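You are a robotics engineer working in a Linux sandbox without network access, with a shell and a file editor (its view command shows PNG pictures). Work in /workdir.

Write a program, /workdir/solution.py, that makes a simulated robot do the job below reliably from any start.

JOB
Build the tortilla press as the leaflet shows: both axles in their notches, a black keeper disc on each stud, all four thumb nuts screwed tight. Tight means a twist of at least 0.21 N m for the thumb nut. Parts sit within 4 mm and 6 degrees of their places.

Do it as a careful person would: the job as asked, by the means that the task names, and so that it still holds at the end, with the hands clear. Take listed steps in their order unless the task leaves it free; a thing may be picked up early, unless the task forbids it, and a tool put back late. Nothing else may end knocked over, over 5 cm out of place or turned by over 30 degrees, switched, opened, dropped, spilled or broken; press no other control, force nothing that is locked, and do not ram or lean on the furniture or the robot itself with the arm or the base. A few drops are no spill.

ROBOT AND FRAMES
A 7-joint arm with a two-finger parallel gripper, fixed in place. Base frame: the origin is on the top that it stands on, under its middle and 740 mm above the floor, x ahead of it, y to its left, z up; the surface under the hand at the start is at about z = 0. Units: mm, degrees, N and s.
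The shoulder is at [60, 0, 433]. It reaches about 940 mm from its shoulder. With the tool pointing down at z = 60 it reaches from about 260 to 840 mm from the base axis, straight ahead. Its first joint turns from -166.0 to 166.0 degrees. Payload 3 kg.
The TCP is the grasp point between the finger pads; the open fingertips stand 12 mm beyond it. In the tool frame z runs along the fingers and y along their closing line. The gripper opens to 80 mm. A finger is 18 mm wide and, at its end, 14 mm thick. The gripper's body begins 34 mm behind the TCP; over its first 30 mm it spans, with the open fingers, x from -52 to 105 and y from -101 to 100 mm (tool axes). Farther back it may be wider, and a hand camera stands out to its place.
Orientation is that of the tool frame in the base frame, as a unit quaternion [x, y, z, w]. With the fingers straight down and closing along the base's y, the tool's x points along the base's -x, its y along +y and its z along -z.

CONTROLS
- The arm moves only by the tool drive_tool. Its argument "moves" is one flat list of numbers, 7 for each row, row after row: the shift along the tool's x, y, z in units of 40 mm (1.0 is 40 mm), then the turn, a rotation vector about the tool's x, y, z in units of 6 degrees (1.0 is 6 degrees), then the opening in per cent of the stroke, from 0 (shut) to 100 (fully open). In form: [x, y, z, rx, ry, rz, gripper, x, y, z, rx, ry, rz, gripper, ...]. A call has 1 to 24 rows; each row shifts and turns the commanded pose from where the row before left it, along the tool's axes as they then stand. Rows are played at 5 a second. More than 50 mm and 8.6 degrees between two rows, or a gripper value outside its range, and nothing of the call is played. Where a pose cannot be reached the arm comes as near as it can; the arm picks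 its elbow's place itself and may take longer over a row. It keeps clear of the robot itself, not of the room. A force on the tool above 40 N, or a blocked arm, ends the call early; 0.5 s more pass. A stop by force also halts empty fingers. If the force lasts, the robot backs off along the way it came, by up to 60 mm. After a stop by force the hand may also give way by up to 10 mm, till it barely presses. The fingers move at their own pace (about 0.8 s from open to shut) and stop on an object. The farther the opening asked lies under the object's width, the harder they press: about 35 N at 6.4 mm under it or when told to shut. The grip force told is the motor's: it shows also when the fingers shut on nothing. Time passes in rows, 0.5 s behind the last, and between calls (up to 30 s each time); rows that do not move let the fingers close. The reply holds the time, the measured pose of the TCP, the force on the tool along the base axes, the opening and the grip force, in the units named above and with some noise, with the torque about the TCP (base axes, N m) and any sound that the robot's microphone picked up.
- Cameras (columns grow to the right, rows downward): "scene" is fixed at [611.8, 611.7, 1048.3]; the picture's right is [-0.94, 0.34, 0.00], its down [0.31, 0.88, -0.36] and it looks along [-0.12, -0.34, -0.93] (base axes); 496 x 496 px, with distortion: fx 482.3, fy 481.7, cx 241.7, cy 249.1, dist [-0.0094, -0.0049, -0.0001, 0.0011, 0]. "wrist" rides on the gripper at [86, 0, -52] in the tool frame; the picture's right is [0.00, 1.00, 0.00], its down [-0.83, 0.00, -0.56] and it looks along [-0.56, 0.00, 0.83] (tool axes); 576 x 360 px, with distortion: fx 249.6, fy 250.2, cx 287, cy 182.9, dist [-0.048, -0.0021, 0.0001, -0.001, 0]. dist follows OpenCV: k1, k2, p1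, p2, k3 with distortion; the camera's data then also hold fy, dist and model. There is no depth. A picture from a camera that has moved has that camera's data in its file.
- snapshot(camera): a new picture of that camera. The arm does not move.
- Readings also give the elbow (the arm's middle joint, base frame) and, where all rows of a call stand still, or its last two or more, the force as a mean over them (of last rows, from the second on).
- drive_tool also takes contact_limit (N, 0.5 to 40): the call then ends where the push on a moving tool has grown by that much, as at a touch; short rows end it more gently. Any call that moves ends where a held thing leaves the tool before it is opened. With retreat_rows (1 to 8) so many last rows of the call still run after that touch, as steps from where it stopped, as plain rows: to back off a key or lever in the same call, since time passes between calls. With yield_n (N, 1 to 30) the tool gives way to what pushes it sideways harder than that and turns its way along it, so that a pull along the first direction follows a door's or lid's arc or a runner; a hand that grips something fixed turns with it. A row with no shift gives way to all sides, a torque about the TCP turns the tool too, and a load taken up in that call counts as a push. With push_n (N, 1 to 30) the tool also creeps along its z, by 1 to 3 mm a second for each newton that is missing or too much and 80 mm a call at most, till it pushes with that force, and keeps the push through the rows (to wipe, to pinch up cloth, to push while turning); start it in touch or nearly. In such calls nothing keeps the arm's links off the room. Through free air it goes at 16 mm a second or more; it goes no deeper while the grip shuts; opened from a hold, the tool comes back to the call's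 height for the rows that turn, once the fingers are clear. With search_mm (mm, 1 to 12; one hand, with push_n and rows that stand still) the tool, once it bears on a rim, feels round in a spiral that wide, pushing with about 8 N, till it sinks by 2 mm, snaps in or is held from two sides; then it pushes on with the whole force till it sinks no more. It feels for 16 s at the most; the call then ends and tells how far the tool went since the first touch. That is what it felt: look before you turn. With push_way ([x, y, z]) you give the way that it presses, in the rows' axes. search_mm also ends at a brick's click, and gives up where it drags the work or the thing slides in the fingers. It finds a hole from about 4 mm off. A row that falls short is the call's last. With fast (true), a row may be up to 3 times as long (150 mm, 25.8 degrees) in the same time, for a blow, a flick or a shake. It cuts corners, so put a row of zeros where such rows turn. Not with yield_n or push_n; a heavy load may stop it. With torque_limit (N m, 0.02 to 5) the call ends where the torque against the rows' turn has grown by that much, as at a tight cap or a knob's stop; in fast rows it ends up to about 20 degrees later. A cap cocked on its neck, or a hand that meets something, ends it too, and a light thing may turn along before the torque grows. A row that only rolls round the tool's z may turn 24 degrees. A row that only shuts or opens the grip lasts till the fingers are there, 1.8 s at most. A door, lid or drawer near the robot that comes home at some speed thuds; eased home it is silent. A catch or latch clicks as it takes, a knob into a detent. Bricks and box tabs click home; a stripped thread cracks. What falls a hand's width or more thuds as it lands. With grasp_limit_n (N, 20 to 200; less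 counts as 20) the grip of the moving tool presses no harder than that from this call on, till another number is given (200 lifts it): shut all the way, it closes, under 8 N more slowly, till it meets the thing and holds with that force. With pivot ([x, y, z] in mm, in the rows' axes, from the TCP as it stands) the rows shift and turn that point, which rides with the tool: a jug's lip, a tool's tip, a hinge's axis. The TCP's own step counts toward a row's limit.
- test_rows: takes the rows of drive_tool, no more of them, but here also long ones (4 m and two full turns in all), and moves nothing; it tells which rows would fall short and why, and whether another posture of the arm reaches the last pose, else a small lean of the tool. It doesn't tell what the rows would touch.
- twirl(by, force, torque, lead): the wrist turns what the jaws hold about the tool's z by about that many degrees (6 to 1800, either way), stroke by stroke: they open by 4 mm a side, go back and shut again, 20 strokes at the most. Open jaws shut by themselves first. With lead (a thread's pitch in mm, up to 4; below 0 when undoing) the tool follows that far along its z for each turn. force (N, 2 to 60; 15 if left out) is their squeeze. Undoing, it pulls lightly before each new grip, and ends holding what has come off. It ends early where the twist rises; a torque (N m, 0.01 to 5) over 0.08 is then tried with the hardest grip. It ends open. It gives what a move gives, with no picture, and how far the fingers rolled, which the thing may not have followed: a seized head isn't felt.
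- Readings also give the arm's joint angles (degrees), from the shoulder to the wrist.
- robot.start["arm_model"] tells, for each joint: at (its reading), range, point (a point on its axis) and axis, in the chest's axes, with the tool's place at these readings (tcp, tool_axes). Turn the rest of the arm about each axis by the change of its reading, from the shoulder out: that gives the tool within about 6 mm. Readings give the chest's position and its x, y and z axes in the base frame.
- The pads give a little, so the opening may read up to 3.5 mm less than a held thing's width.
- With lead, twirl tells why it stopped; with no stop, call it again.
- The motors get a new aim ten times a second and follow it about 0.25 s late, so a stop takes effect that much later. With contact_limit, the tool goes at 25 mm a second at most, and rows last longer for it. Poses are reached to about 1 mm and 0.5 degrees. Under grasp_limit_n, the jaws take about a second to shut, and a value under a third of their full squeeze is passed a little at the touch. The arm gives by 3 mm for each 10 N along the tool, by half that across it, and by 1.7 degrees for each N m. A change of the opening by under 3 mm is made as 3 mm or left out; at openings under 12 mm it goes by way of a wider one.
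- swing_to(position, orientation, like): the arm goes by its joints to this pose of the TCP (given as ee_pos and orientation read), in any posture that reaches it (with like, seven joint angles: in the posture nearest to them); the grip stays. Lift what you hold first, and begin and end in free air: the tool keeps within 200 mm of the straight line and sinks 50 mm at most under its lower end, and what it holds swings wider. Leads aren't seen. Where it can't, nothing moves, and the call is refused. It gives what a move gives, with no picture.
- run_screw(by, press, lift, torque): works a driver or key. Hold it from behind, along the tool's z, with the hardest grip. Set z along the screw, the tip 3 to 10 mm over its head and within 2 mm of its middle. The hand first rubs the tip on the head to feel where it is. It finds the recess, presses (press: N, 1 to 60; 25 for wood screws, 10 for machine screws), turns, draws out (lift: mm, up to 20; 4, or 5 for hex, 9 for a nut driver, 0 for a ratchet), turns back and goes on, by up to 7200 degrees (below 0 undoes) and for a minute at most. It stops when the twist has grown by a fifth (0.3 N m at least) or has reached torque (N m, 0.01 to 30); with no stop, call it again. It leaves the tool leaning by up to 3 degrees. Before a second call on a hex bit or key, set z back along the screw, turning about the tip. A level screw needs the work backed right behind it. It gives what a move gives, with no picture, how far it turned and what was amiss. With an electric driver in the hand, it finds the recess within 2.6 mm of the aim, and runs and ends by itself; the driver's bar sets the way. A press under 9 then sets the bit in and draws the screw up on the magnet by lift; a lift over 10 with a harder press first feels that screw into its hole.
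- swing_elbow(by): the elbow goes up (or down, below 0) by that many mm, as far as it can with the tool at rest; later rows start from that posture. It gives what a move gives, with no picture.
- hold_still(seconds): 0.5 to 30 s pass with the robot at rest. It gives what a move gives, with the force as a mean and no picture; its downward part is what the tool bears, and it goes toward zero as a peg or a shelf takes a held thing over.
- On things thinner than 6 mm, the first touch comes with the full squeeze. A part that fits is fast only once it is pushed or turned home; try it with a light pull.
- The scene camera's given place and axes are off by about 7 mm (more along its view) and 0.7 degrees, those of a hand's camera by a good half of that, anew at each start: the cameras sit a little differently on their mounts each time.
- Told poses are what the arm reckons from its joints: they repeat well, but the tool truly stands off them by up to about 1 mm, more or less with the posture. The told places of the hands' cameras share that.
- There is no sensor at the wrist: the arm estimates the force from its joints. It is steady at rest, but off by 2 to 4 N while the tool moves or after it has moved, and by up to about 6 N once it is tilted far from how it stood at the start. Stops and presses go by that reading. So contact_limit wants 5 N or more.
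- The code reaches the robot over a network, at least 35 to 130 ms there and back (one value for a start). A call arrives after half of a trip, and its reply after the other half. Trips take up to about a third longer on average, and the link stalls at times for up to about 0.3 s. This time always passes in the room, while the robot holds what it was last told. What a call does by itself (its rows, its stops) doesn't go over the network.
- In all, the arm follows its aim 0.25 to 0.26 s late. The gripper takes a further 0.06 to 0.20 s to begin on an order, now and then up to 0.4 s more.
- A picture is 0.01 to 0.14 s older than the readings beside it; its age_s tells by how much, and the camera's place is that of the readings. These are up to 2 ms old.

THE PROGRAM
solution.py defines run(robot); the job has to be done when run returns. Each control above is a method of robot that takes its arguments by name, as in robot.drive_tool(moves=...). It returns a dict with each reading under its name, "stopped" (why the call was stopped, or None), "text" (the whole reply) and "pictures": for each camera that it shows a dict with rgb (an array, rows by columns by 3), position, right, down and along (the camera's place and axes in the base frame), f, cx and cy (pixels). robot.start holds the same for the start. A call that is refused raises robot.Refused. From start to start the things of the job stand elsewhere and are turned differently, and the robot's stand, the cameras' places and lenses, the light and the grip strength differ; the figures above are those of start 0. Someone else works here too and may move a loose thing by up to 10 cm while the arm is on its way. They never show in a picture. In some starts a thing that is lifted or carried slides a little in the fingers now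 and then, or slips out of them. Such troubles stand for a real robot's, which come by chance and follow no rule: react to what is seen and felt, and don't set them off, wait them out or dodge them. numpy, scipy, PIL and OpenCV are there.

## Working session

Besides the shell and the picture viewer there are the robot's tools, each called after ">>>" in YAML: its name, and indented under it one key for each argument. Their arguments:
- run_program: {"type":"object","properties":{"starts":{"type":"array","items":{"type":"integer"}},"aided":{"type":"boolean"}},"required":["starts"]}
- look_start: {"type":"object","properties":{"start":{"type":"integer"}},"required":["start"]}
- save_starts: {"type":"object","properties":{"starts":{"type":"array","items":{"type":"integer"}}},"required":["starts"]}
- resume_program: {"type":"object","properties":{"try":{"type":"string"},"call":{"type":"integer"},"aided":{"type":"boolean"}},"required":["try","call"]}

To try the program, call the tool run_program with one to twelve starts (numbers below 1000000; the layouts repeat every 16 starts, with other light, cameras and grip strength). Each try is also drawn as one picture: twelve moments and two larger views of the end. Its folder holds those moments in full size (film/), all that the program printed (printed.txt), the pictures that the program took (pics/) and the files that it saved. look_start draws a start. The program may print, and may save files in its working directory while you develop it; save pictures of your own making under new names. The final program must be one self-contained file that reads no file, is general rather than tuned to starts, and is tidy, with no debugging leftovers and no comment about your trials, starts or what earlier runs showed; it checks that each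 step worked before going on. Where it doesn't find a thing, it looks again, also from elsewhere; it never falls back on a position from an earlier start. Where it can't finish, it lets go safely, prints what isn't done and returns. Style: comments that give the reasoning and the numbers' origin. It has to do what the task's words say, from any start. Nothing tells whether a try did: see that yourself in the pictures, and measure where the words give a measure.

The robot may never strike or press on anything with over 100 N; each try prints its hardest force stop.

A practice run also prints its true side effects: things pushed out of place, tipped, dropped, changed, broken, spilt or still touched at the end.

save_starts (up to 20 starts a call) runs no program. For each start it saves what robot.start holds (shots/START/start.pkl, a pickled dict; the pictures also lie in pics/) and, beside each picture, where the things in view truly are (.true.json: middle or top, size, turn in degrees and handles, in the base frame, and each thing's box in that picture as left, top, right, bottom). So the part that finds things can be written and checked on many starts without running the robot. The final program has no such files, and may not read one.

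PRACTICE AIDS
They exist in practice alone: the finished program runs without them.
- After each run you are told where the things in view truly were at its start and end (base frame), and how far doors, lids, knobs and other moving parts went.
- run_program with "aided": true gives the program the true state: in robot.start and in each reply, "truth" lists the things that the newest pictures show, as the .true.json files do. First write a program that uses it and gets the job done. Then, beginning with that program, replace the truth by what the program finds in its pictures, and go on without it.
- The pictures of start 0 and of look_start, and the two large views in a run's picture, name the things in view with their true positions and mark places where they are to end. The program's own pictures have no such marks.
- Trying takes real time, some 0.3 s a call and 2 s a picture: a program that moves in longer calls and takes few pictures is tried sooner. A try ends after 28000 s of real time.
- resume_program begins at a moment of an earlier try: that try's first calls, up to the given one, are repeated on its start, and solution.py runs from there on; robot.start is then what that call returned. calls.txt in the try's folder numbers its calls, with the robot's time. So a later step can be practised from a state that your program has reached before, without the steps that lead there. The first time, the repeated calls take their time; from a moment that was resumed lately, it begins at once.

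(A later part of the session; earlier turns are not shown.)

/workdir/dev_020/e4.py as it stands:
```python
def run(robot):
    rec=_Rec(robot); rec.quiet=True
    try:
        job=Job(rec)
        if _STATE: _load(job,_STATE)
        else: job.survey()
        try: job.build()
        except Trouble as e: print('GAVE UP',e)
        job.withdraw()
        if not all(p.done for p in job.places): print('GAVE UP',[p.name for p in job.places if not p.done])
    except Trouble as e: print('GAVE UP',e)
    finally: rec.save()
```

```bash
cd /workdir/dev; cat p3_arm.py
```

```text
# ------------------------------------------------------------------------------ reach and room

SHOULDER = np.array([60., 0., 433.])
FINGERTIP = 12.   # beyond the TCP
SAFE_Z = 340.     # the fingers pass over the leaflet, the tallest thing here
LOOSE_TOP = 75.   # no loose part stands higher, so a way above this is safe from those that were moved


def polar(position):
    """Distance and direction of a place from the first joint's axis."""
    x, y = position[:2] - SHOULDER[:2]
    return np.hypot(x, y), np.degrees(np.arctan2(y, x))


def roll_of(tool):
    """The tool's heading against the arm's. The last joint allows about -119 to 209 degrees."""
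    upright = twist(np.r_[0, 0, 0, -lean_of(tool)]) @ tool
    return wrap(yaw_of(upright) - polar(tool[:3, 3])[1] - 45) + 45


def lean_of(tool):
    """The rotation vector that takes straight down to the tool's z."""
    axis = np.cross([0, 0, -1.], tool[:3, 2])
    return axis / (norm(axis) + 1e-12) * tilt_of(tool)


def tool_at(radius, direction, z, roll, *lean):
    turned = twist([0, 0, 0, *(lean or (0, 0, 0))]) @ flat(yaw=direction + roll) @ DOWN
    return pose_of(np.r_[SHOULDER[:2], z] + radius * heading(direction), turned[:3, :3])


def coordinates(tool):
    """The reverse of tool_at()."""
    return np.array([*polar(tool[:3, 3]), tool[2, 3], roll_of(tool), *lean_of(tool)])


class Kinematics:
    def __init__(self, start):
        model, chest = start["arm_model"], np.array(start["chest position"])
        self.at, self.range = np.array(model["at"]), np.array(model["range"])
        self.point, self.axis = np.array(model["point"]) + chest, np.array(model["axis"])
        self.axis /= norm(self.axis, axis=1)[:, None]
        axes = Rotation.from_matrix(np.transpose(model["tool_axes"])).as_matrix()
        self.tool = pose_of(model["tcp"] + chest, axes)

    def forward(self, joints):
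        """The tool's pose, and a point on and the direction of each joint's axis."""
        turns = Rotation.from_rotvec(self.axis * np.radians(joints - self.at)[:, None]).as_matrix()
        T, points, axes = np.eye(4), [], []
        for point, axis, turn in zip(self.point, self.axis, turns):
            points.append(apply(T, point))
            axes.append(T[:3, :3] @ axis)
            T = T @ pose_of(point - turn @ point, turn)
        return T @ self.tool, np.array(points), np.array(axes)

    def solve(self, tool):
        """Joint angles for a pose, with the elbow up and room left at every joint; else None."""
        radius, direction = polar(tool[:3, 3])
        joints = np.array([direction, radius / 9 - 10, 0, np.clip(215 - radius / 5, 60, 160), 0, 25, -roll_of(tool)])
        free = np.array([0, 1, 3, 4, 5, 6])  # the third joint stays at zero, which keeps the elbow up
        for _ in range(25):
            T, points, axes = self.forward(joints)
            turn = Rotation.from_matrix(tool[:3, :3] @ T[:3, :3].T).as_rotvec()
            miss = np.r_[tool[:3, 3] - T[:3, 3], 300 * turn]
            if norm(miss) < .3:
                inside = (joints > self.range[:, 0] + [3, 3, 3, 32, 3, 5, 10]).all()
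                return joints if inside and (joints < self.range[:, 1] - [3, 3, 3, 1, 3, 5, 10]).all() else None
            J = np.vstack([np.cross(axes, T[:3, 3] - points).T, 300 * axes.T])[:, free]
            step = np.linalg.solve(J.T @ J + 30 * np.eye(6), J.T @ miss)
            joints[free] += np.degrees(step) / max(1, abs(step).max() / .4)
        return None


def hand_boxes(gap):
    """The hand in the tool frame: the robot's description, refined by touching it on a stud."""
    s = Shape()
    for side in (-1, 1):
        s.box(-9, 9, side * gap / 2, side * (gap / 2 + 14), -8, FINGERTIP)
        s.box(-10.5, 10.5, side * (gap / 2 + 8), side * (gap / 2 + 26), -34, -8)
    s.box(-21, 21, -101, 101, -60, -34)    # the body, which grows thicker upward
    s.box(-24, 24, -103, 103, -90, -60)
    s.box(-32, 32, -104, 104, -105, -90)
    s.box(-52, -20, -20, 20, -85, -43)     # the block on its back
    for x0, x1, z in ((86, 105, -48), (76, 86, -53), (66, 76, -59), (20, 66, -68)):
        s.box(x0, x1, -18, 18, -100, z)    # the slanting camera and its bracket
    s.box(-52, 52, -104, 104, -145, -105)  # the wrist
    s.box(-52, 52, -52, 52, -260, -145)
    return s.boxes


def box_edges(boxes, gap=6.):
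    """Points along the edges of the boxes."""
    points = []
    for box in boxes:
        for axis in range(3):
            ticks = [box[:, k] for k in range(3)]
            ticks[axis] = np.linspace(*box[:, axis], int((box[1, axis] - box[0, axis]) / gap) + 2)
            points += itertools.product(*ticks)
    return np.array(points)


class Body:
    """The hand at one opening, with what it carries, for telling how near it comes to things."""

    # The leaflet's and the stand's models are the least exact.
    MARGIN = {"leaflet": 3., "stand": 4.}

    def __init__(self, gap, load=None, grip=None):
        self.boxes = hand_boxes(gap)
        self.points = box_edges(self.boxes)
        self.hull = self.points[self.points[:, 2] <= -34]   # all but the fingers has to stay off the table
        self.load = None if load is None else (load.shape.boxes, grip)
        if load is not None:
            carried = apply(grip, box_edges(load.shape.boxes))
            self.points, self.hull = np.r_[self.points, carried], np.r_[self.hull, carried]

    def clearance(self, tool, things, enough=30.):
        """Two boxes are nearest at an edge of one or a corner of the other, so both are tried."""
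        points, back = apply(tool, self.points), inv(tool)
        low, high = points.min(0) - enough, points.max(0) + enough
        least = min(enough, apply(tool, self.hull)[:, 2].min() - TRAY_FLOOR)
        for thing in things:
            corners = thing.corners().reshape(-1, 3)
            a, b = corners.min(0), corners.max(0)
            if (a > high).any() or (b < low).any():
                continue
            corners = apply(back, corners)
            gaps = [box_distance(corners, self.boxes)]
            if self.load:
                gaps.append(box_distance(apply(inv(self.load[1]), corners), self.load[0]))
            near = points[((points > a - enough) & (points < b + enough)).all(1)]
            if len(near):
                gaps.append(thing.distance(near))
            least = min(least, np.concatenate(gaps).min() - self.MARGIN.get(thing.kind, 0))
        return least


@functools.lru_cache(None)
def body_at(gap):
    return Body(gap)


# -------------------------------------------------------------------------------------- the arm

class Trouble(Exception):
    """A step went wrong; the text says how."""


class Moved(Trouble):
    """A part is not where it should be; `where` is the place to start looking."""

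    def __init__(self, text, where):
        super().__init__(text)
        self.where = where


class Arm:
    def __init__(self, robot):
        self.robot, self.kinematics = robot, Kinematics(robot.start)
        self.mount = np.zeros(6)
        self.biases = [View(robot.start["pictures"]["wrist"]).tool[:3, 3] - robot.start["ee_pos"]]
        self.note(robot.start)
        self.opening = self.gap
        self.held = None   # the thing in the fingers
        self.grip = None   # and its pose in the tool frame
        self.squared = None   # that pose as it was planned
        self.drops = 0

    def note(self, reply):
        self.pose = pose_of(reply["ee_pos"] + np.median(self.biases, 0),
                            Rotation.from_quat(reply["orientation"]).as_matrix())
        self.gap, self.reply = reply["finger_gap"], reply
        return reply["stopped"]

    def look(self):
        """A wrist picture. Its camera's place tells the tool's pose more finely than the readings do."""
        view = View(self.robot.snapshot(camera="wrist")["pictures"]["wrist"], self.mount, self.gap)
        self.biases.append(view.tool[:3, 3] - self.reply["ee_pos"])
        self.pose = view.tool
        return view

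    def body(self):
        return Body(self.gap if self.held else self.opening, self.held, self.grip)

    def rows(self, poses, start):
        steps = [untwist(inv(a) @ b) / [40, 40, 40, 6, 6, 6] for a, b in zip([start] + poses, poses)]
        return [float(x) for step in steps for x in (*step, min(100, self.opening / .8))]

    def play(self, poses, **options):
        """Drive through the poses, a row each. Returns why the arm stopped early, or None."""
        start = self.pose
        for first in range(0, len(poses), 24):
            part = poses[first:first + 24]
            stopped = self.note(self.robot.drive_tool(moves=self.rows(part, start), **options))
            if stopped: print('  stop', stopped[:100], self.gap) if 'grew' not in stopped and 'sank' not in stopped else 0  #D
            if stopped and "left the tool" in stopped:   # give the fingers time to shut on nothing
                self.note(self.robot.hold_still(seconds=.6))
            if self.held and self.gap < 8:
                kind, self.held, self.drops = self.held.kind, None, self.drops + 1
                raise Moved(f"the {kind} slipped out of the fingers", self.pose[:3, 3])
            if stopped:
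                return stopped
            start = part[-1]
        return None

    def line(self, goal, step=30., rest=0, **options):
        way = untwist(inv(self.pose) @ goal)
        count = int(max(norm(way[:3]) / step, norm(way[3:]) / 6)) + 1
        return self.play([self.pose @ twist(way * (k + 1) / count) for k in range(count)] + [goal] * rest, **options)

    def settle(self, goal, points=np.zeros((1, 3)), within=.4):
        """Friction leaves the arm up to 1 mm off; nudge it till these tool points are nearer than that."""
        for _ in range(5):
            miss = apply(self.pose, points) - apply(goal, points)
            if norm(miss[:, :2], axis=1).max() < within and abs(miss[:, 2]).max() < 2 * within:
                break
            stopped = self.line(self.pose @ twist(.7 * untwist(inv(self.pose) @ goal)), 4, contact_limit=12)
            if stopped:
                return stopped
        return None

    def fingers(self, opening, **options):
        self.opening = opening
        self.note(self.robot.drive_tool(moves=self.rows([self.pose] * 2, self.pose), **options))

    def reaches(self, tool, things=()):
        """Whether the joints allow the pose, with the wrist and the forearm clear of tall things."""
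        joints = self.kinematics.solve(tool) if -105 <= roll_of(tool) <= 195 else None
        if joints is None:
            return False
        elbow, wrist = self.kinematics.forward(joints)[1][[3, 4]]
        forearm = np.linspace(wrist, elbow, 6)
        return all(thing.distance(forearm).min() > 90 for thing in things if thing.kind in ("leaflet", "base"))

    def within_reach(self, tool):
        """The pose, shifted toward the middle of the arm's range as far as it has to be."""
        radius, direction = polar(tool[:3, 3])
        for shift in np.arange(0, 400, 12):
            moved = flat(*np.sign(520 - radius) * shift * heading(direction)) @ tool
            joints = self.kinematics.solve(moved)
            if joints is not None and joints[3] < 170:   # folded further, the arm may swing its elbow round
                return moved
        return tool

    def sweep(self, a, b, step=36):
        """Poses from a to b round the robot, so that the last joint never has to pass its stop."""
        ends = np.array([coordinates(a), coordinates(b)])
        change = ends[1] - ends[0]
        length = norm([change[0], np.radians(change[1]) * ends[:, 0].max(), change[2]])
        turn = norm([change[1] + change[3], *change[4:]])
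        count = int(max(length / step, turn / 7)) + 1
        return [tool_at(*v) for v in np.linspace(*ends, count + 1)[1:]]

    def shaft(self, end, height, body, things, wanted):
        """Poses from an end of a way up to the height, with a step aside first if something overhangs."""
        wanted = min(wanted, body.clearance(end, things) - 1)
        asides = [np.zeros(3)] + [d * heading(a) for d in (30, 60, 90) for a in range(0, 360, 45)]
        for aside in asides:
            beside = flat(*aside) @ end
            top = self.within_reach(raised(beside, height - end[2, 3]))
            poses = [end] + (self.sweep(end, beside, 15) if aside.any() else []) + self.sweep(beside, top)
            fine = self.sweep(end, beside, 10) + self.sweep(beside, top, 15)
            if all(body.clearance(T, things) >= wanted for T in fine) and all(self.reaches(T) for T in poses[1:]):
                return poses
        return None

    def route(self, goal, things):
        """The lowest way up, across and down that keeps well clear of everything."""
        body, lowest = self.body(), max(self.pose[2, 3], goal[2, 3])
        if norm((goal - self.pose)[:2, 3]) > 30:
            lowest = max(lowest, *(T[2, 3] + LOOSE_TOP - apply(T, body.points)[:, 2].min() for T in (self.pose, goal)))
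        for wanted in (25, 12, 4):
            for height in np.r_[lowest, np.arange(lowest + 20, 420, 25)]:
                rise, fall = (self.shaft(end, height, body, things, wanted) for end in (self.pose, goal))
                if not rise or not fall:
                    break
                across = self.sweep(rise[-1], fall[-1])
                if (all(body.clearance(T, things) >= wanted for T in across)
                        and all(self.reaches(T, things) for T in across)):
                    return rise[1:] + across + fall[-2::-1] + [goal]
        return self.winding_route(goal, body, things)

    def winding_route(self, goal, body, things):
        """Where no plain way is clear, two trees of short steps grow from the ends till they meet."""
        scale = np.array([1, 8, 1, 2, 3, 3, 3])   # about the mm by which the hand's rim moves for each unit
        ends = np.array([coordinates(self.pose), coordinates(goal)])
        tight = np.array([body.clearance(T, things) for T in (self.pose, goal)]) - 1
        low, high = ends.min(0) - [60, 12, 0, 40, 20, 20, 0], ends.max(0) + [120, 12, 0, 40, 20, 20, 0]
        low[2], high[2] = high[2], max(high[2], SAFE_Z + 80)

        def free(v):   # more room is asked for, the farther from the ends
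            away, tool = norm((v - ends) * scale, axis=1), tool_at(*v)
            return (body.clearance(tool, things) >= min(12, *(tight + away / 12))
                    and (away.min() < 30 or self.reaches(tool, things)))

        def steps(a, b):
            return list(np.linspace(a, b, int(norm((b - a) * scale) / 14) + 2)[1:])

        def grow(tree, target):
            """A tree is a list of ways from its root. Returns the way that gets nearest the target."""
            way = tree[norm((np.array([way[-1] for way in tree]) - target) * scale, axis=1).argmin()]
            for v in itertools.takewhile(free, steps(way[-1], target)):
                way = way + [v]
                tree.append(way)
            return way

        trees, random = [[[end]] for end in ends], np.random.default_rng(0)
        for k in range(400):
            first = grow(trees[k % 2], random.uniform(low, high))
            second = grow(trees[1 - k % 2], first[-1])
            if np.allclose(first[-1], second[-1]):
                way = second + first[-2::-1] if k % 2 else first + second[-2::-1]
                for i in list(range(1, len(way) - 1)) * 2:   # the arm would cut sharp corners anyhow
                    if free((way[i - 1] + way[i + 1]) / 2):
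                        way[i] = (way[i - 1] + way[i + 1]) / 2
                print('  winding', k, len(way))  #D
                return [tool_at(*v) for v in way[1:]] + [goal]
        raise Trouble("there is no clear way for the arm")

    def untangle(self, things):
        """The arm's own choice of posture drifts toward the joints' stops; swing it back, high up."""
        top = self.within_reach(raised(self.pose, max(0, SAFE_Z + 40 - self.pose[2, 3])))
        self.play(self.route(top, things))
        joints = self.kinematics.solve(top)
        if joints is not None and self.pose[2, 3] > SAFE_Z:
            with contextlib.suppress(self.robot.Refused):   # nothing has moved then
                self.note(self.robot.swing_to(position=top[:3, 3].tolist(), like=joints.tolist(),
                                              orientation=Rotation.from_matrix(top[:3, :3]).as_quat().tolist()))
            print('  untangled', np.round(self.reply['joint angles']).tolist())  #D

    def travel(self, goal, things):
        for attempt in range(3):
            if attempt == 2 or abs(self.reply["joint angles"][2]) > (70 if self.held else 35):
                self.untangle(things)
            stopped = self.play(self.route(goal, things))
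            miss = untwist(inv(self.pose) @ goal)
            if norm(miss[:3]) < 5 and norm(miss[3:]) < 2:
                return
            if stopped and "force" in stopped:
                break
        raise Trouble(f"the arm did not get there ({stopped})")
```

```bash
cd /workdir/dev; cat p4_job.py; cat hook.py e4.py build.py
```

```text
# -------------------------------------------------------------------------------------- the job

PARTS = {"plate": 1, "yoke": 1, "lever": 1, "post": 2, "disc": 4, "nut": 4}
WIDTH = {"yoke": 36., "plate": 26., "post": 32., "lever": 25., "disc": 40., "nut": 30.}
KEY_POINTS = {"yoke": [(0, -66, 0), (0, 66, 0)], "plate": [(-86, -53, 22), (-86, 53, 22)],
              "post": [(0, 7, 0), (0, 7, 64)], "lever": [(96, -31, 11), (96, 31, 11)],
              "disc": [(0, 0, 0)], "nut": [(0, 0, 0)]}
PITCH = 1.25   # of an M8 thread
SNUG = .25     # N m: over the 0.21 asked for, and within what even a weak grip passes on
CLUTCH = 36.   # N: with this squeeze the pads slip on a nut at about 0.4 N m
AWKWARD = 30.  # the cost of a grasp from which on a detour is worth its while
SLIDING = np.array([1, 0, 1, 0, 1, 0])   # the tool's axes along and about which a part can slip on flat pads
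SURE = .55     # a true fit scores 0.7 and more, clutter under 0.45


class Place:
    """Where a part belongs, in the base's frame, and how far above that it first meets anything."""

    def __init__(self, kind, name, x, y, z, entry, yaws=(0,)):
        self.kind, self.name, self.entry = kind, name, entry
        self.seated = 9 if kind == "nut" else 1.5   # a nut slides on only as far as the stud's plain tip
        self.poses = [flat(x, y, z, yaw) for yaw in yaws]
        # For a fit: a round part is bound to its stud, which makes its height tell from one picture.
        self.spread = np.array([.5, .5, 5, 2, 2, 1] if SHAPES[kind].drum else [3.] * 6)
        self.thing, self.rise = None, 0.   # the part that was put there, and how far above its seat
        self.sits = self.done = False

    def holds(self, seen):
        """Whether a part, as seen, is well within the 4 mm and 6 degrees that are allowed."""
        off = untwist(inv(self.thing.pose) @ seen.pose)
        return norm(off[:3]) < (1.8 if self.kind == "nut" else 3.2) and norm(off[3:]) < 5


def places():
    """The leaflet's steps 2 to 7. The posts' notches face each other; the lever lies on the bar."""
    studs = [(stud, f"{'tall' if stud in TALL_STUDS else 'short'} stud {i % 2 + 1}", z)
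             for i, (stud, z) in enumerate(zip(SHORT_STUDS + TALL_STUDS, (62, 62, 96, 96)))]
    round_ = range(0, 360, 15)
    return ([Place("yoke", "hinge yoke", -104, 0, BASE_TOP, 47, (0, 180)),
             Place("plate", "top plate", -18, 0, BASE_TOP, 14),
             Place("post", "lever post 1", 104, -37, 32, 85, (180,)),
             Place("post", "lever post 2", 104, 37, 32, 85),
             Place("lever", "press lever", 8, 0, 80, 16)]
            + [Place("disc", f"keeper disc on {name}", *stud, z, STUD_TOP[stud] - z, round_)
               for stud, name, z in studs]
            + [Place("nut", f"thumb nut on {name}", *stud, z + 9, STUD_TOP[stud] - z - 9, round_)
               for stud, name, z in studs])


class Grasp:
    """A way to hold a part. `pose` is the tool's in the part's frame once the pads lie flat on it.

    The tool may tip about the closing line, which keeps them flat. For reach or room it may also
    come slanted across that line or swivelled round its own z: the pads then square the part up.
    """

    def __init__(self, spot, tip, slant, swivel, tip_cost):
        x, y, z, tips, yaw, self.width, cost = spot
        lowest = (FINGERTIP * np.cos(np.radians(tip)) + 9 * np.sin(np.radians(abs(tip)))
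                  + (self.width / 2 + 14) * np.sin(np.radians(abs(slant))))
        self.pose = flat(x, y, max(z, tips + lowest), yaw) @ DOWN @ twist([0, 0, 0, 0, tip, 0])
        self.coming, self.slant = self.pose @ twist([0, 0, 0, slant, 0, swivel]), abs(slant)
        askew = np.radians(np.hypot(slant, swivel))
        self.span = (self.width + 19 * np.sin(askew)) / np.cos(askew)   # between pads some 19 mm across
        self.cost = cost + abs(tip) * tip_cost + abs(slant) / 2 + abs(swivel) / 2


def grasps(kind):
    """All grasps of a part, the best first."""
    # A spot is x, y, the TCP's height, the fingertips' least height, the tool's yaw, width, cost.
    slants = swivels = (0,)
    if kind == "yoke":      # on a block, across it or along it; the bridge between them is too low
        spots = [(0, y, 18, 1.2, yaw, 36, abs(y) / 20) for y in (-66, -44, 44, 66, -74, 74) for yaw in (90, -90)]
        spots += [(0, y, 18, 10, yaw, 52.6, 6) for y in (-57.5, 57.5) for yaw in (0, 180)]
        slants = range(-20, 21, 10)
    elif kind == "plate":   # on the bar, near the centre of mass
        spots = [(8, y, 34.5, 21.5, yaw, 26, abs(y) / 2.5) for y in (-24, -12, 0, 12, 24) for yaw in (90, -90)]
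        slants = range(-25, 26, 5)
    elif kind == "post":    # high up, so that the stud comes through below the hand's body
        spots = [(0, 2, 57, 0, yaw, 32, 0) for yaw in (90, -90)] + [(0, 0, 57, 0, yaw, 46, 3) for yaw in (0, 180)]
        slants, swivels = range(-20, 21, 5), range(-30, 31, 10)
    elif kind == "lever":   # with one end under the camera, which tells where it is in the fingers
        spots = [(x, 0, 14, 1.2, yaw, 25, cost) for x, yaw, cost in ((30, 180, 0), (-30, 0, 5), (-50, 0, 8))]
    else:                   # as deep as may be, or shallow enough to stay over a tray's rim
        depths = {"disc": ((1.2, 0), (3.5, 8), (5.7, 20)), "nut": ((2.5, 0), (6, 3), (10, 15))}[kind]
        spots = [(0, 0, 0, tips, yaw, WIDTH[kind], cost) for yaw in range(0, 360, 15) for tips, cost in depths]
    found = [Grasp(*way, .5 if SHAPES[kind].drum else .25)
             for way in itertools.product(spots, range(-40, 41, 10), slants, swivels)
             if way[0][5] < 40 or np.hypot(*way[2:]) < 6]   # held the long way, a part would stay wedged askew
    return sorted(found, key=lambda grasp: grasp.cost)


GRASPS = {kind: grasps(kind) for kind in PARTS}


class Plan:
    def __init__(self, cost, thing, grasp, opening):
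        self.cost, self.thing, self.grasp, self.opening = cost, thing, grasp, opening

    def tool(self):
        return self.thing.pose @ self.grasp.coming


def crowding(clearance):
    """The cost of coming near things: none from 14 mm on."""
    return max(0., 14 - clearance) ** 2 / 10


class Job:
    def __init__(self, robot):
        self.robot, self.arm = robot, Arm(robot)
        self.stand = Thing("stand", np.eye(4))
        self.base = self.leaflet = None
        self.trays, self.loose = [], []
        self.failed = []   # poses of the tool at which a grasp went wrong
        self.places = places()

    # ---- what is known

    def built(self):
        return [place.thing for place in self.places if place.thing]

    def things(self, but=None):
        known = [self.stand, self.base, self.leaflet] + self.trays + self.loose + self.built()
        return [thing for thing in known if thing and thing is not but]

    def missing(self, kind):
        return PARTS[kind] - sum(thing.kind == kind for thing in self.loose + self.built() + [self.arm.held] if thing)

    def move_base(self, pose):
        for thing in self.built():
            thing.pose = pose @ inv(self.base.pose) @ thing.pose
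        self.base.pose = pose

    def bench(self):
        """The corners of the stretch of table that is known to be there: what the trays and the base stand on."""
        corners = np.vstack([thing.corners().reshape(-1, 3) for thing in self.trays + [self.base]])
        return cv2.convexHull(corners[:, :2].astype(np.float32))[:, 0]

    def floor(self, points, press=True):
        """The height of the table, the tray or the press under each point."""
        heights = np.zeros(len(points))
        for tray in self.trays:
            heights[(abs(apply(inv(tray.pose), points)[:, :2]) < [150, 160]).all(1)] = TRAY_FLOOR
        for thing in [self.base] + self.built() if press else []:
            local = apply(inv(thing.pose), points)[:, :2]
            for low, high in thing.shape.boxes:
                if (high - low)[:2].min() > 20:   # nothing comes to rest on a stud or an axle
                    under = ((local > low[:2]) & (local < high[:2])).all(1)
                    heights[under] = np.maximum(heights[under], thing.position[2] + high[2])
        return heights

    def refit(self, thing, views):
        """Fit a loose part as lying flat, or as tipped (on a tray's rim) where that is clearly better."""
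        others, reaches = self.things(thing), (9, 6, 4, 3, 2, 1.5)
        level = Thing(thing.kind, flat(*thing.position[:2], self.floor(thing.position[None])[0], yaw_of(thing.pose)))
        fit(level, views, LYING, others, reaches)
        fit(thing, views, ASKEW, others, reaches)
        foot = apply(thing.pose, box_edges(thing.shape.boxes))
        propped = tilt_of(thing.pose) > 5 and min(other.distance(foot).min() for other in others) < 2
        if thing.score < level.score + (.03 if propped else .25):
            thing.pose, thing.score = level.pose, level.score

    def plausible(self, thing, views):
        """A candidate has to be within reach, seen sharply enough, and must not stand in something known."""
        middle = apply(thing.pose, thing.shape.boxes.mean(1))
        grain = min(view.grain(thing.position) for view in views)
        return (thing.score > SURE and 150 < polar(thing.position)[0] < 1000 and grain < (2.6 if thing.shape.drum else 6)
                and all(other.distance(middle).min() > 3 for other in self.things() if other.kind != "tray"))

    def discover(self, views, low, high):
        """Search a patch of the table for the parts that are not accounted for; one that fell may lie on the press."""
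        survey = Survey(views, low, high, self.things())
        floors = [TRAY_FLOOR / 2]
        if self.arm.drops and (low - 100 < self.base.position[:2]).all() and (self.base.position[:2] < high + 100).all():
            floors += [BASE_TOP] + [place.poses[0][2, 3] + place.thing.shape.face[0, 2] for place in self.places[:2] if place.thing]
        for floor, kind in itertools.product(floors, PARTS):
            if self.missing(kind) > 0:
                for thing in survey.find(kind, self.missing(kind) + 4, floor):
                    near = survey.best_views(thing)
                    if thing.score > SURE - .2 and near and abs(self.floor(thing.position[None])[0] - floor) < 10:
                        self.refit(thing, near)
                        if self.missing(kind) > 0 and self.plausible(thing, near):
                            self.loose.append(thing)
                            survey.others.append(thing)
                            survey.layers.clear()

    def observe(self, view, centre):
        """Bring the loose parts round a place up to date: someone may have moved them."""
        for thing in list(self.loose):
            top = apply(thing.pose, thing.shape.point[thing.shape.search])
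            others = self.things(thing)
            if view.sees(top, others).mean() > .6 and view.grain(top).min() < 1.3:
                self.refit(thing, [view])
                if thing.score < SURE:
                    self.loose.remove(thing)
        self.discover([view], centre[:2] - 200, centre[:2] + 200)

    # ---- looking round

    def view_from(self, target, z, roll, tip=0):
        """A wrist picture of the target, from the TCP height z, with the tool at this roll."""
        tool = tool_at(*polar(target), z, roll) @ twist([0, 0, 0, 0, tip, 0])
        ray = tool[:3, :3] @ CAMERA[:3, :3] @ [0, -.15, 1]  # a little above the picture's middle: no fingers
        eye = apply(tool, CAMERA[:3, 3])
        tool[:2, 3] += (target - eye - ray * (target[2] - eye[2]) / ray[2])[:2]
        tool, body = self.arm.within_reach(tool), self.arm.body()
        while tool[2, 3] < SAFE_Z and not (body.clearance(tool, self.things()) > 20
                                           and self.arm.reaches(tool, self.things())):
            tool = self.arm.within_reach(raised(tool, 25))
        self.arm.travel(tool, self.things())
        return self.arm.look()

    def search(self, around):
        """Look for the parts that are not accounted for, outward from some places.

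        The hand keeps to the known stretch of table: a wall may stand anywhere beyond it.
        """
        bench = self.bench()
        spots = [apply(self.base.pose, np.array([x, y, 0.])) for x, y in itertools.product(range(-800, 801, 160), repeat=2)]
        spots = [spot for spot in spots if cv2.pointPolygonTest(bench, spot[:2].tolist(), True) > -130
                 and 180 < polar(spot)[0] < 950
                 and all(thing.distance(spot[None] + [0, 0, 70])[0] > 0 for thing in (self.stand, self.leaflet))]
        spots.sort(key=lambda spot: norm(spot - around, axis=1).min())
        # From a second side, what was hidden or glaring shows. Near the robot the camera has to look inward.
        for spot, side in [(spot, side) for group in (around, spots) for side in (0, 1) for spot in group]:
            if not any(self.missing(kind) for kind in PARTS):
                return
            self.observe(self.view_from(spot, 200, 100 if side else 180 if polar(spot)[0] < 330 else 0), spot)
            print('  searched', spot.round().tolist(), side, {k: self.missing(k) for k in PARTS if self.missing(k)})  #D

    def scene_view(self):
        return View(self.robot.snapshot(camera="scene")["pictures"]["scene"])

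    def find_base(self):
        """The scene camera says where to look; the wrist camera has to confirm it."""
        scene = self.scene_view()
        middle = scene.eye - scene.pose[:3, 2] * scene.eye[2] / scene.pose[2, 2]
        survey = Survey([scene], middle[:2] - 600, middle[:2] + 600, [self.stand])
        spots = [thing.position for thing in survey.find("base", 6, 0., (8, 5, 3, 2, 1.5))[:2]]
        spots += [middle] + [middle + 250 * heading(a) for a in range(0, 360, 90)]
        for spot in spots:
            view = self.view_from(spot, SAFE_Z, 0)
            found = Survey([view], spot[:2] - 300, spot[:2] + 300, [self.stand]).find("base", 3, 0., (6, 4, 3, 2, 1.5))
            if found and found[0].score > SURE:
                self.base = found[0]
                return view
        raise Trouble("the press base was not found")

    def find_leaflet(self, views):
        """Any long edge is a candidate, so many are tried, and the best has to fit very well."""
        centre = self.base.position
        for angle in range(0, 450, 90):
            found = Survey(views, centre[:2] - 600, centre[:2] + 600, self.things()).find("leaflet", 40, 0., (8, 5, 3, 2, 1.5))
            if found and found[0].score > .8:
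                self.leaflet = found[0]
                return
            views = views[:4] + [self.view_from(centre + 250 * heading(angle), SAFE_Z, roll) for roll in (0, 150)]
        raise Trouble("the leaflet was not found, so the arm can't be kept clear of it")

    def calibrate(self, views):
        """Fit the base and the camera's mount together. The table is at z = 0 to about 1 mm."""
        self.base.pose = flat(*self.base.position[:2], 0, yaw_of(self.base.pose))
        self.arm.mount = fit(self.base, views, np.array([20, 20, .2, .02, .02, 20]), (),
                             (6, 5, 4, 3, 2, 1.5, 1.5), mount=self.arm.mount)

    def survey(self):
        arm = self.arm
        arm.fingers(80)
        arm.line(arm.within_reach(raised(arm.pose, max(0, SAFE_Z - arm.pose[2, 3]))))
        view = self.find_base()
        centre = self.base.position.copy()
        views = [view] + [self.view_from(centre, SAFE_Z, roll) for roll in (90, 180, -90)]
        self.calibrate(views)
        self.find_leaflet(views)
        # Nearer and tipped views tell the mount's shift from its turn.
        views += [self.view_from(centre + [0, 0, BASE_TOP], 190, roll, tip)
                  for roll, tip in ((-90, 0), (0, 20), (90, -15), (180, 10))]
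        self.calibrate(views)
        around = Survey(views, centre[:2] - 600, centre[:2] + 600, self.things())
        for tray in around.find("tray", 5, 0., (6, 4, 3, 2, 1.5)):
            if tray.score > SURE and all(norm(tray.position - other.position) > 200 + 80 * (other.kind == "tray")
                                         for other in self.trays + [self.base]):
                self.trays.append(tray)
        for tray in sorted(self.trays, key=lambda tray: polar(tray.position)[0]):
            near = [self.view_from(tray.position, 300, roll) for roll in (90, 0)]
            fit(tray, near, LEVEL, self.things(tray))
            views += near
        self.trays = [tray for tray in self.trays if tray.score > SURE]
        self.discover(views, self.bench().min(0) - 150, self.bench().max(0) + 150)
        self.search(np.array([thing.position * [1, 1, 0] for thing in self.trays + [self.base]]))

import pickle as _pk, time as _tm
class _Rec:
    def __init__(s,robot): s._r=robot; s.start=dict(robot.start,**_MODEL); _fill(s,robot); s.Refused=robot.Refused; s.log=[('start',{},robot.start)]; s.n=_N0; s.states={}
    def __getattr__(s,name):
        f=getattr(s._r,name)
        def g(**k):
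            try: r=f(**k)
            except s.Refused as e:
                s.log.append((name,k,e.args)); raise
            s.n+=1; q=dict(r)
            if q.get('pictures'): q['pictures']={c:dict(p,rgb=cv2.imencode('.png',p['rgb'])[1]) for c,p in q['pictures'].items()}
            s.log.append((name,k,q))
            if r.get('stopped') and not s.__dict__.get('quiet'): print(f'   [{s.n}] {name} stopped:',r['stopped'][:90])
            return r
        return g
    def save(s): _pk.dump(s.log,open('log.pkl','wb')); _pk.dump((s.states,s.start['arm_model'],s.start['chest position']),open('states.pkl','wb'))
np.set_printoptions(suppress=True,precision=1,linewidth=160)
def _dump(job):
    f=lambda t: None if t is None else (t.kind,t.pose.tolist(),t.score)
    a=job.arm
    return dict(base=f(job.base),leaflet=f(job.leaflet),trays=[f(t) for t in job.trays],loose=[f(t) for t in job.loose],built=[f(p.thing) for p in job.places],
        mount=a.mount.tolist(),bias=np.median(a.biases,0).tolist(),opening=a.opening,held=f(a.held),grip=None if a.grip is None else a.grip.tolist(),squared=None if a.squared is None else a.squared.tolist(),drops=a.drops,flags=[(float(p.rise),bool(p.sits),bool(p.done)) for p in job.places])
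def _load(job,d):
    f=lambda t: None if t is None else Thing(t[0],np.array(t[1]),t[2])
    job.base,job.leaflet,job.trays,job.loose=f(d['base']),f(d['leaflet']),[f(t) for t in d['trays']],[f(t) for t in d['loose']]
    for p,t in zip(job.places,d['built']): p.thing=f(t)
    a=job.arm; a.biases=[np.array(d.get('bias',[-.7,0,0]))]*9; a.note(a.reply); a.mount=np.array(d['mount']); a.opening=d['opening']; a.held=f(d['held']); a.grip=None if d['grip'] is None else np.array(d['grip'])
    a.squared=np.array(d['squared']) if d.get('squared') else a.grip; a.drops=d.get('drops',0)
    for p,f in zip(job.places,d.get('flags',[])): p.rise,p.sits,p.done=f
def _mark(job):
    r=job.robot; r.states[r.n]=_dump(job); print(f'[{r.n}]',end=' ')

def _fill(s,robot):
    if _STATE:
        if 'ee_pos' not in s.start: s.start.update(robot.hold_still(seconds=.5))
        if not s.start.get('pictures',{}).get('wrist'): s.start['pictures']=robot.snapshot(camera='wrist')['pictures']
import builtins as _bi
_SEEN=set()
_DBG=open('debug.txt','w',buffering=1) if '_STATE' in globals() else None
def print(*a,**k):
    if _DBG is None: return _bi.print(*a,**k)
    _bi.print(*a,**k,file=_DBG)
    if a and str(a[0]) in ('   ','GAVE UP') and str(a) not in _SEEN and len(_SEEN)<8: _SEEN.add(str(a)); _bi.print(' '.join(map(str,a))[:110])
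def run(robot):
    rec=_Rec(robot); rec.quiet=True
    try:
        job=Job(rec)
        def work():
            if _STATE: _load(job,_STATE)
            else: job.survey()
            job.build()
        for step in (work,job.withdraw):
            try: step()
            except (Trouble,robot.Refused) as e: print('GAVE UP',e)
        if not all(p.done for p in job.places): print('GAVE UP',len([p.name for p in job.places if not p.done]),[p.name for p in job.places if not p.done][0])
    finally: rec.save()
import sys,glob,pickle
src=''.join(open(f).read() for f in sorted(glob.glob('/workdir/dev/p[0-9]_*.py')))
st,n0,model=None,0,{}
if len(sys.argv)>2:
    states,am,cp=pickle.load(open(f'/workdir/runs/{sys.argv[2]}/states.pkl','rb')); n0=int(sys.argv[3]); st=states[n0]; model={'arm_model':am,'chest position':cp}
src+=f'\n_STATE={st!r}\n_N0={n0}\n_MODEL={model!r}\n'.replace('np.float64','float')+open('/workdir/dev/hook.py').read()+open('/workdir/dev/'+sys.argv[1]).read()
open('/workdir/solution.py','w').write(src)
```

```bash
cd /workdir/dev; sed -n 1,260p p5_pick.py
```

```text
    # ---- choosing a grasp

    def goal_cost(self, goal, width, entry):
        """What speaks against letting go of a part with the tool at this pose; infinite if it can't be."""
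        things = self.things()
        if not all(self.arm.reaches(T, things) for T in (goal, raised(goal, entry + 25))):
            return np.inf
        clearance = body_at(round(width + 6)).clearance(goal, things)
        return np.inf if clearance < 0 else crowding(clearance) / 2 + abs(roll_of(goal) - 45) / 100

    def room_for(self, thing, grasp, opening):
        """The clearance with which the open fingers come down for this grasp."""
        tool, others, body = thing.pose @ grasp.coming, self.things(thing), body_at(opening)
        tips = apply(tool, body.points[body.points[:, 2] > 0])
        sunk = (self.floor(tips, press=False) - tips[:, 2]).max() + .2
        if sunk > 0:
            return -sunk
        clearance = body.clearance(tool, others)
        return clearance if clearance < -2 else min(clearance, *(body.clearance(tool @ flat(z=-back), others) for back in (12, 30)))

    def pick_cost(self, thing, grasp):
        """The cost of this grasp as the part lies, and the opening to come with (or None)."""
        tool, others, best = thing.pose @ grasp.coming, self.things(thing), (np.inf, None)
        for play, cost in ((10, 0), (6, 4)):
            clearance = self.room_for(thing, grasp, round(grasp.span + play))
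            if clearance >= .5 and cost + crowding(clearance) < best[0]:
                best = cost + crowding(clearance), round(grasp.span + play)
            if not -2 < clearance < 8:   # a narrower opening would make no difference
                break
        if best[1] is None or not all(self.arm.reaches(T, others) for T in (tool, raised(tool, 25))):
            return np.inf, None
        before = self.arm.within_reach(tool @ flat(z=-75))
        if not self.arm.reaches(before) or body_at(best[1]).clearance(before, others) < .5:
            return np.inf, None
        return best[0] + 15 * sum(norm(untwist(inv(failed) @ tool)) < 12 for failed in self.failed), best[1]

    def plan(self, thing, targets, entry=0, limit=np.inf):
        """The best way to take the thing to one of the target poses; None if all cost more than the limit."""
        best, goals = None, {}
        for grasp in GRASPS[thing.kind]:
            if grasp.cost >= limit:
                break
            cost, opening = self.pick_cost(thing, grasp)
            cost += grasp.cost
            for target in targets:
                if cost >= limit:
                    break
                key = ((target @ grasp.pose).round(1) + 0.).tobytes()
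                if key not in goals:
                    goals[key] = self.goal_cost(target @ grasp.pose, grasp.width, entry)
                if cost + goals[key] < limit:
                    limit = cost + goals[key]
                    best = Plan(limit, thing, grasp, opening)
        return best

    def plan_for(self, things, place):
        """The best way to bring any of the things to the place, or None."""
        best, targets = None, [self.base.pose @ pose for pose in place.poses]
        for thing in things:
            best = self.plan(thing, targets, place.entry, best.cost if best else np.inf) or best
        return best

    def free_spots(self, thing):
        """Level poses at which a part may be set aside: the roomiest on the stretch of table that is known."""
        bench, others, cell = self.bench(), self.things(thing), 8.
        x, y = np.meshgrid(*map(np.arange, bench.min(0), bench.max(0), (cell, cell)))
        spots = np.c_[x.ravel(), y.ravel(), np.zeros(x.size)]
        spots[:, 2] = self.floor(spots, press=False)
        gaps = np.array([other.distance(spots + [0, 0, 4]) for other in others]
                        + [[cv2.pointPolygonTest(bench, spot, True) for spot in spots[:, :2].tolist()]])
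        # Low things need only leave room for the fingers, high ones for the hand's body as well.
        needs = np.array([50 * (other.corners()[..., 2].max() > 40) for other in others] + [0])
        gap, room = (a.min(0).reshape(x.shape).astype(np.float32) for a in (gaps, gaps - needs[:, None]))
        remote = np.maximum(abs(norm(spots[:, :2] - SHOULDER[:2], axis=1) - 500) - 170, 0)   # near a limit of reach
        poses = []
        for yaw in range(0, 360, 45):
            foot = np.zeros((35, 35), np.uint8)
            corners = Thing(thing.kind, flat(yaw=yaw)).corners().reshape(-1, 3)[:, :2] / cell + 17
            cv2.fillConvexPoly(foot, cv2.convexHull(corners.round().astype(np.int32)), 1)
            least_gap, least_room = (cv2.erode(a, foot, borderType=cv2.BORDER_CONSTANT, borderValue=0).ravel() for a in (gap, room))
            worth = np.where(least_gap > 8, np.minimum(least_room, 45) - remote / 2, -np.inf)
            for _ in range(3):
                if worth.max() > -np.inf:
                    poses.append(flat(*spots[worth.argmax()], yaw))
                    worth[norm(spots - poses[-1][:3, 3], axis=1) < 80] = -np.inf
        return poses

    # ---- taking a part

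    def grasp(self, plan):
        """Look at the part from near by, come down on it and shut the fingers."""
        arm, thing, grasp = self.arm, plan.thing, plan.grasp
        print('  plan %s cost %.1f open %d' % (thing.kind, plan.cost, plan.opening), untwist(grasp.pose @ inv(DOWN)).round().tolist(), untwist(inv(grasp.pose) @ grasp.coming)[3:].round().tolist())  #D
        self.failed.append(plan.tool())   # until it has worked, so that a next try takes another grasp
        arm.opening = plan.opening
        arm.travel(arm.within_reach(plan.tool() @ flat(z=-75)), self.things())
        views = [arm.look()]
        moved = Moved(f"the {thing.kind} is not where it was", thing.position)
        self.observe(views[0], thing.position)
        if thing not in self.loose or norm(thing.position - moved.where) > 8:
            raise moved
        if self.room_for(thing, grasp, plan.opening) < -1:   # the hand's model is that much on the safe side
            raise Trouble(f"from near by, the {thing.kind} calls for another grasp")
        depth = thing.corners()[..., 2].max() - plan.tool()[2, 3] + FINGERTIP + 8
        arm.line(plan.tool() @ flat(z=-depth), 8, 1, contact_limit=12)
        views.append(arm.look())
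        self.refit(thing, views)
        last = Thing(thing.kind, thing.pose)   # the earlier picture alone would vouch for a part that has gone since
        fit(last, views[1:], np.ones(6), self.things(thing), (2, 1.5))
        print('  take', thing.position.round(1).tolist(), round(yaw_of(thing.pose), 1), 'score %.2f last %.2f' % (thing.score, last.score), 'tilt %.1f' % tilt_of(thing.pose))  #D
        if last.score < .35:
            self.loose.remove(thing)
            arm.line(arm.pose @ flat(z=-30))
            raise moved
        tool = plan.tool()
        arm.settle(tool @ flat(z=-depth), within=.7)
        arm.line(tool, 3, 1, contact_limit=8)
        short = -untwist(inv(tool) @ arm.pose)[2]
        if short < 2.5:
            arm.fingers(0)
        print('  gap', arm.gap, arm.reply['gripper_force'], untwist(inv(tool) @ arm.pose).round(1).tolist())  #D
        if short >= 2.5 or not grasp.width - 4.5 < arm.gap < grasp.span + 2:
            arm.fingers(plan.opening)
            arm.line(arm.pose @ flat(z=-depth - 20), 8)
            raise Trouble(f"the fingers did not get round the {thing.kind}")
        self.failed.pop()
        self.loose.remove(thing)
        arm.held, arm.squared = thing, inv(grasp.pose)
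        arm.grip = inv(twist(untwist(inv(tool) @ arm.pose) * SLIDING)) @ arm.squared

    def take(self, plan):
        self.grasp(plan)
        self.arm.line(raised(self.arm.pose, 25), 6, 1, contact_limit=25)

    def draw_near(self, plan):
        """At the end of the arm's reach the fingers get only a slanted hold: slide the part nearer, if there is room."""
        arm, thing = self.arm, plan.thing
        way = -heading(polar(thing.position)[1])
        points = apply(thing.pose, box_edges(thing.shape.boxes) + [0, 0, 1])
        free = 0
        while free < 70 and all(other.distance(points + (free + 5) * way).min() > 3 for other in self.things(thing)):
            free += 5
        if free < 15 or polar(thing.position)[0] < 700:
            return False
        self.grasp(plan)
        arm.grip = inv(arm.pose) @ thing.pose   # it stays level while it lies there
        arm.line(flat(*free * way) @ arm.pose, 4, 1, contact_limit=20)
        self.loose.append(self.let_go())
        return True

    def measure_grip(self, view):
        """Fit the held part. Flat pads leave it free only to slide on them and to turn about their axis."""
        arm, thing = self.arm, self.arm.held
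        square, wedged = np.array([5, .5, 5, 1, 8, 1]), np.array([5, 2, 5, 5, 5, 5])
        near, wide = (4, 3, 2, 1.5, 1.5), (16, 12, 8, 6, 4, 3, 2, 1.5, 1.5)
        expected = twist(untwist(arm.grip @ inv(arm.squared)) * SLIDING) @ arm.squared
        tries = [(expected, square, near), (arm.grip, square, near), (expected, square, wide)]
        tries += [(twist([x, 0, z, 0, turn, 0]) @ expected, square, wide) for turn in (0, 8, -8, 16, -16, 25, -25, 35, -35)
                  for x, z in ((0, 2), (0, 5), (6, 0), (-6, 0))]
        tries += [(twist([0, 0, 0, a, 0, b]) @ expected, wedged, wide) for a, b in itertools.product((0, 6, -6), repeat=2)]
        best = -np.inf
        for k, (grip, spread, reaches) in enumerate(tries):
            rival = Thing(thing.kind, arm.pose @ grip)
            fit(rival, [view], spread, (), reaches, frame=inv(grip))
            # A part turned far round can show much the same outline, so such a fit has to be far better.
            turned = norm(untwist(inv(arm.pose @ arm.grip) @ rival.pose)[3:])
            merit = rival.score - .012 * max(0, turned - 3) - .1 * (spread is wedged)
            if merit > best + .03:
                best, thing.pose, thing.score = merit, rival.pose, rival.score
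            if k > 1 and best > .62:
                break
        print('  grip', untwist(inv(arm.pose) @ thing.pose @ inv(arm.grip)).round(1).tolist(), '%.2f' % thing.score, k, arm.gap)  #D
        if best < .42:
            return False
        arm.grip = inv(arm.pose) @ thing.pose
        if thing.kind == "lever":   # its far end is hidden; the pads tell its heading better than its near end does
            arm.grip = twist(untwist(arm.grip @ inv(arm.squared)) * SLIDING) @ arm.squared
        return True

    # ---- setting it down

    def lower(self, goal, entry):
        """Go straight down till the part bears, slowly where it may meet something. Returns its height."""
        arm = self.arm
        height = arm.pose[2, 3] - goal[2, 3]
        start = raised(arm.pose, -height)
        heights = [height]
        while heights[-1] > -3:
            heights.append(heights[-1] - (3 if 9 < heights[-1] < entry - 5 else .8))
        arm.play([raised(start, h) for h in heights[1:]], contact_limit=6)
        print('  lowered', untwist(inv(goal) @ arm.pose).round(1).tolist(), 'h %.1f' % (arm.pose[2, 3] - goal[2, 3]), arm.reply['force'])  #D
        return arm.pose[2, 3] - goal[2, 3]

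    def let_go(self):
        arm, thing = self.arm, self.arm.held
        thing.pose, arm.held = arm.pose @ arm.grip, None
        arm.fingers(min(80, arm.gap + 8))
        arm.line(arm.pose @ flat(z=-25), 8)
        return thing

    def set_aside(self):
        """Put the held part down where there is most room; it is a loose part again."""
        arm = self.arm
        self.measure_grip(arm.look())
        goals = [spot @ inv(arm.grip) for spot in self.free_spots(arm.held)]
        if not goals:
            raise Trouble(f"there is no room to put the {arm.held.kind} down")
        goal = min(goals, key=lambda goal: self.goal_cost(goal, arm.gap + 2, 0))
        arm.travel(raised(goal, 40), self.things())
        if not arm.line(raised(goal, 8), 4, contact_limit=8):
            self.lower(goal, 0)
        self.loose.append(self.let_go())

    def press(self, but=None):
        """The base with what is built on it, as one thing."""
        press = Thing("base", self.base.pose)
        press.shape = base_shape()
        for thing in self.built():
            if thing is not but:
                press.shape.join(thing.shape, inv(self.base.pose) @ thing.pose)
        return press

    def measure_base(self, view, but=None):
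        """The arm is up to 1 mm off its told pose and the base may slide, so it is fitted anew from here."""
        hiding = [thing for thing in (self.arm.held, but) if thing]
        near, wide = self.press(but), self.press(but)
        fit(near, [view], np.array([2, 2, .7, .05, .05, 1]), hiding, (5, 3, 2, 1.5, 1.5))
        fit(wide, [view], np.array([10, 10, .7, .05, .05, 5]), hiding, (16, 12, 8, 5, 3, 2, 1.5, 1.5))
        seen = wide if wide.score > near.score + .05 else near
        print('  base', untwist(inv(self.base.pose) @ seen.pose).round(1).tolist(), '%.2f %.2f' % (near.score, wide.score))  #D
        if seen.score > .4:
            self.move_base(seen.pose)
        return seen.score > .4

    def refind_base(self):
        """Look for the base from above, where a near look has not shown it."""
        centre = self.base.position
        for roll in (0, 100):
            view = self.view_from(centre, 280, roll)
            survey = Survey([view], centre[:2] - 160, centre[:2] + 160)
            rivals = [self.press() for _ in range(9)]
            for rival, (pose, yaw) in zip(rivals[1:], itertools.product(survey.guesses("base", 0., 4), (0, 180))):
                rival.pose = pose @ flat(yaw=yaw)
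            for rival in rivals:
                fit(rival, [view], LYING, [thing for thing in [self.arm.held] if thing], (8, 5, 3, 2, 1.5))
            seen = max(rivals, key=lambda rival: rival.score)
            print('  refound', untwist(inv(self.base.pose) @ seen.pose).round(1).tolist(), '%.2f' % seen.score)  #D
            if seen.score > .5:
                return self.move_base(seen.pose)
        raise Trouble("the press base is not to be seen")

    def aim(self, pose):
        return self.base.pose @ pose @ inv(self.arm.grip)

    def line_up(self, place):
        """Carry the held part to just over its place and line it up there. Returns its pose to be."""
        arm, thing = self.arm, self.arm.held
        self.measure_grip(arm.look())
        costs = [self.goal_cost(self.aim(pose), arm.gap + 2, place.entry) for pose in place.poses]
```

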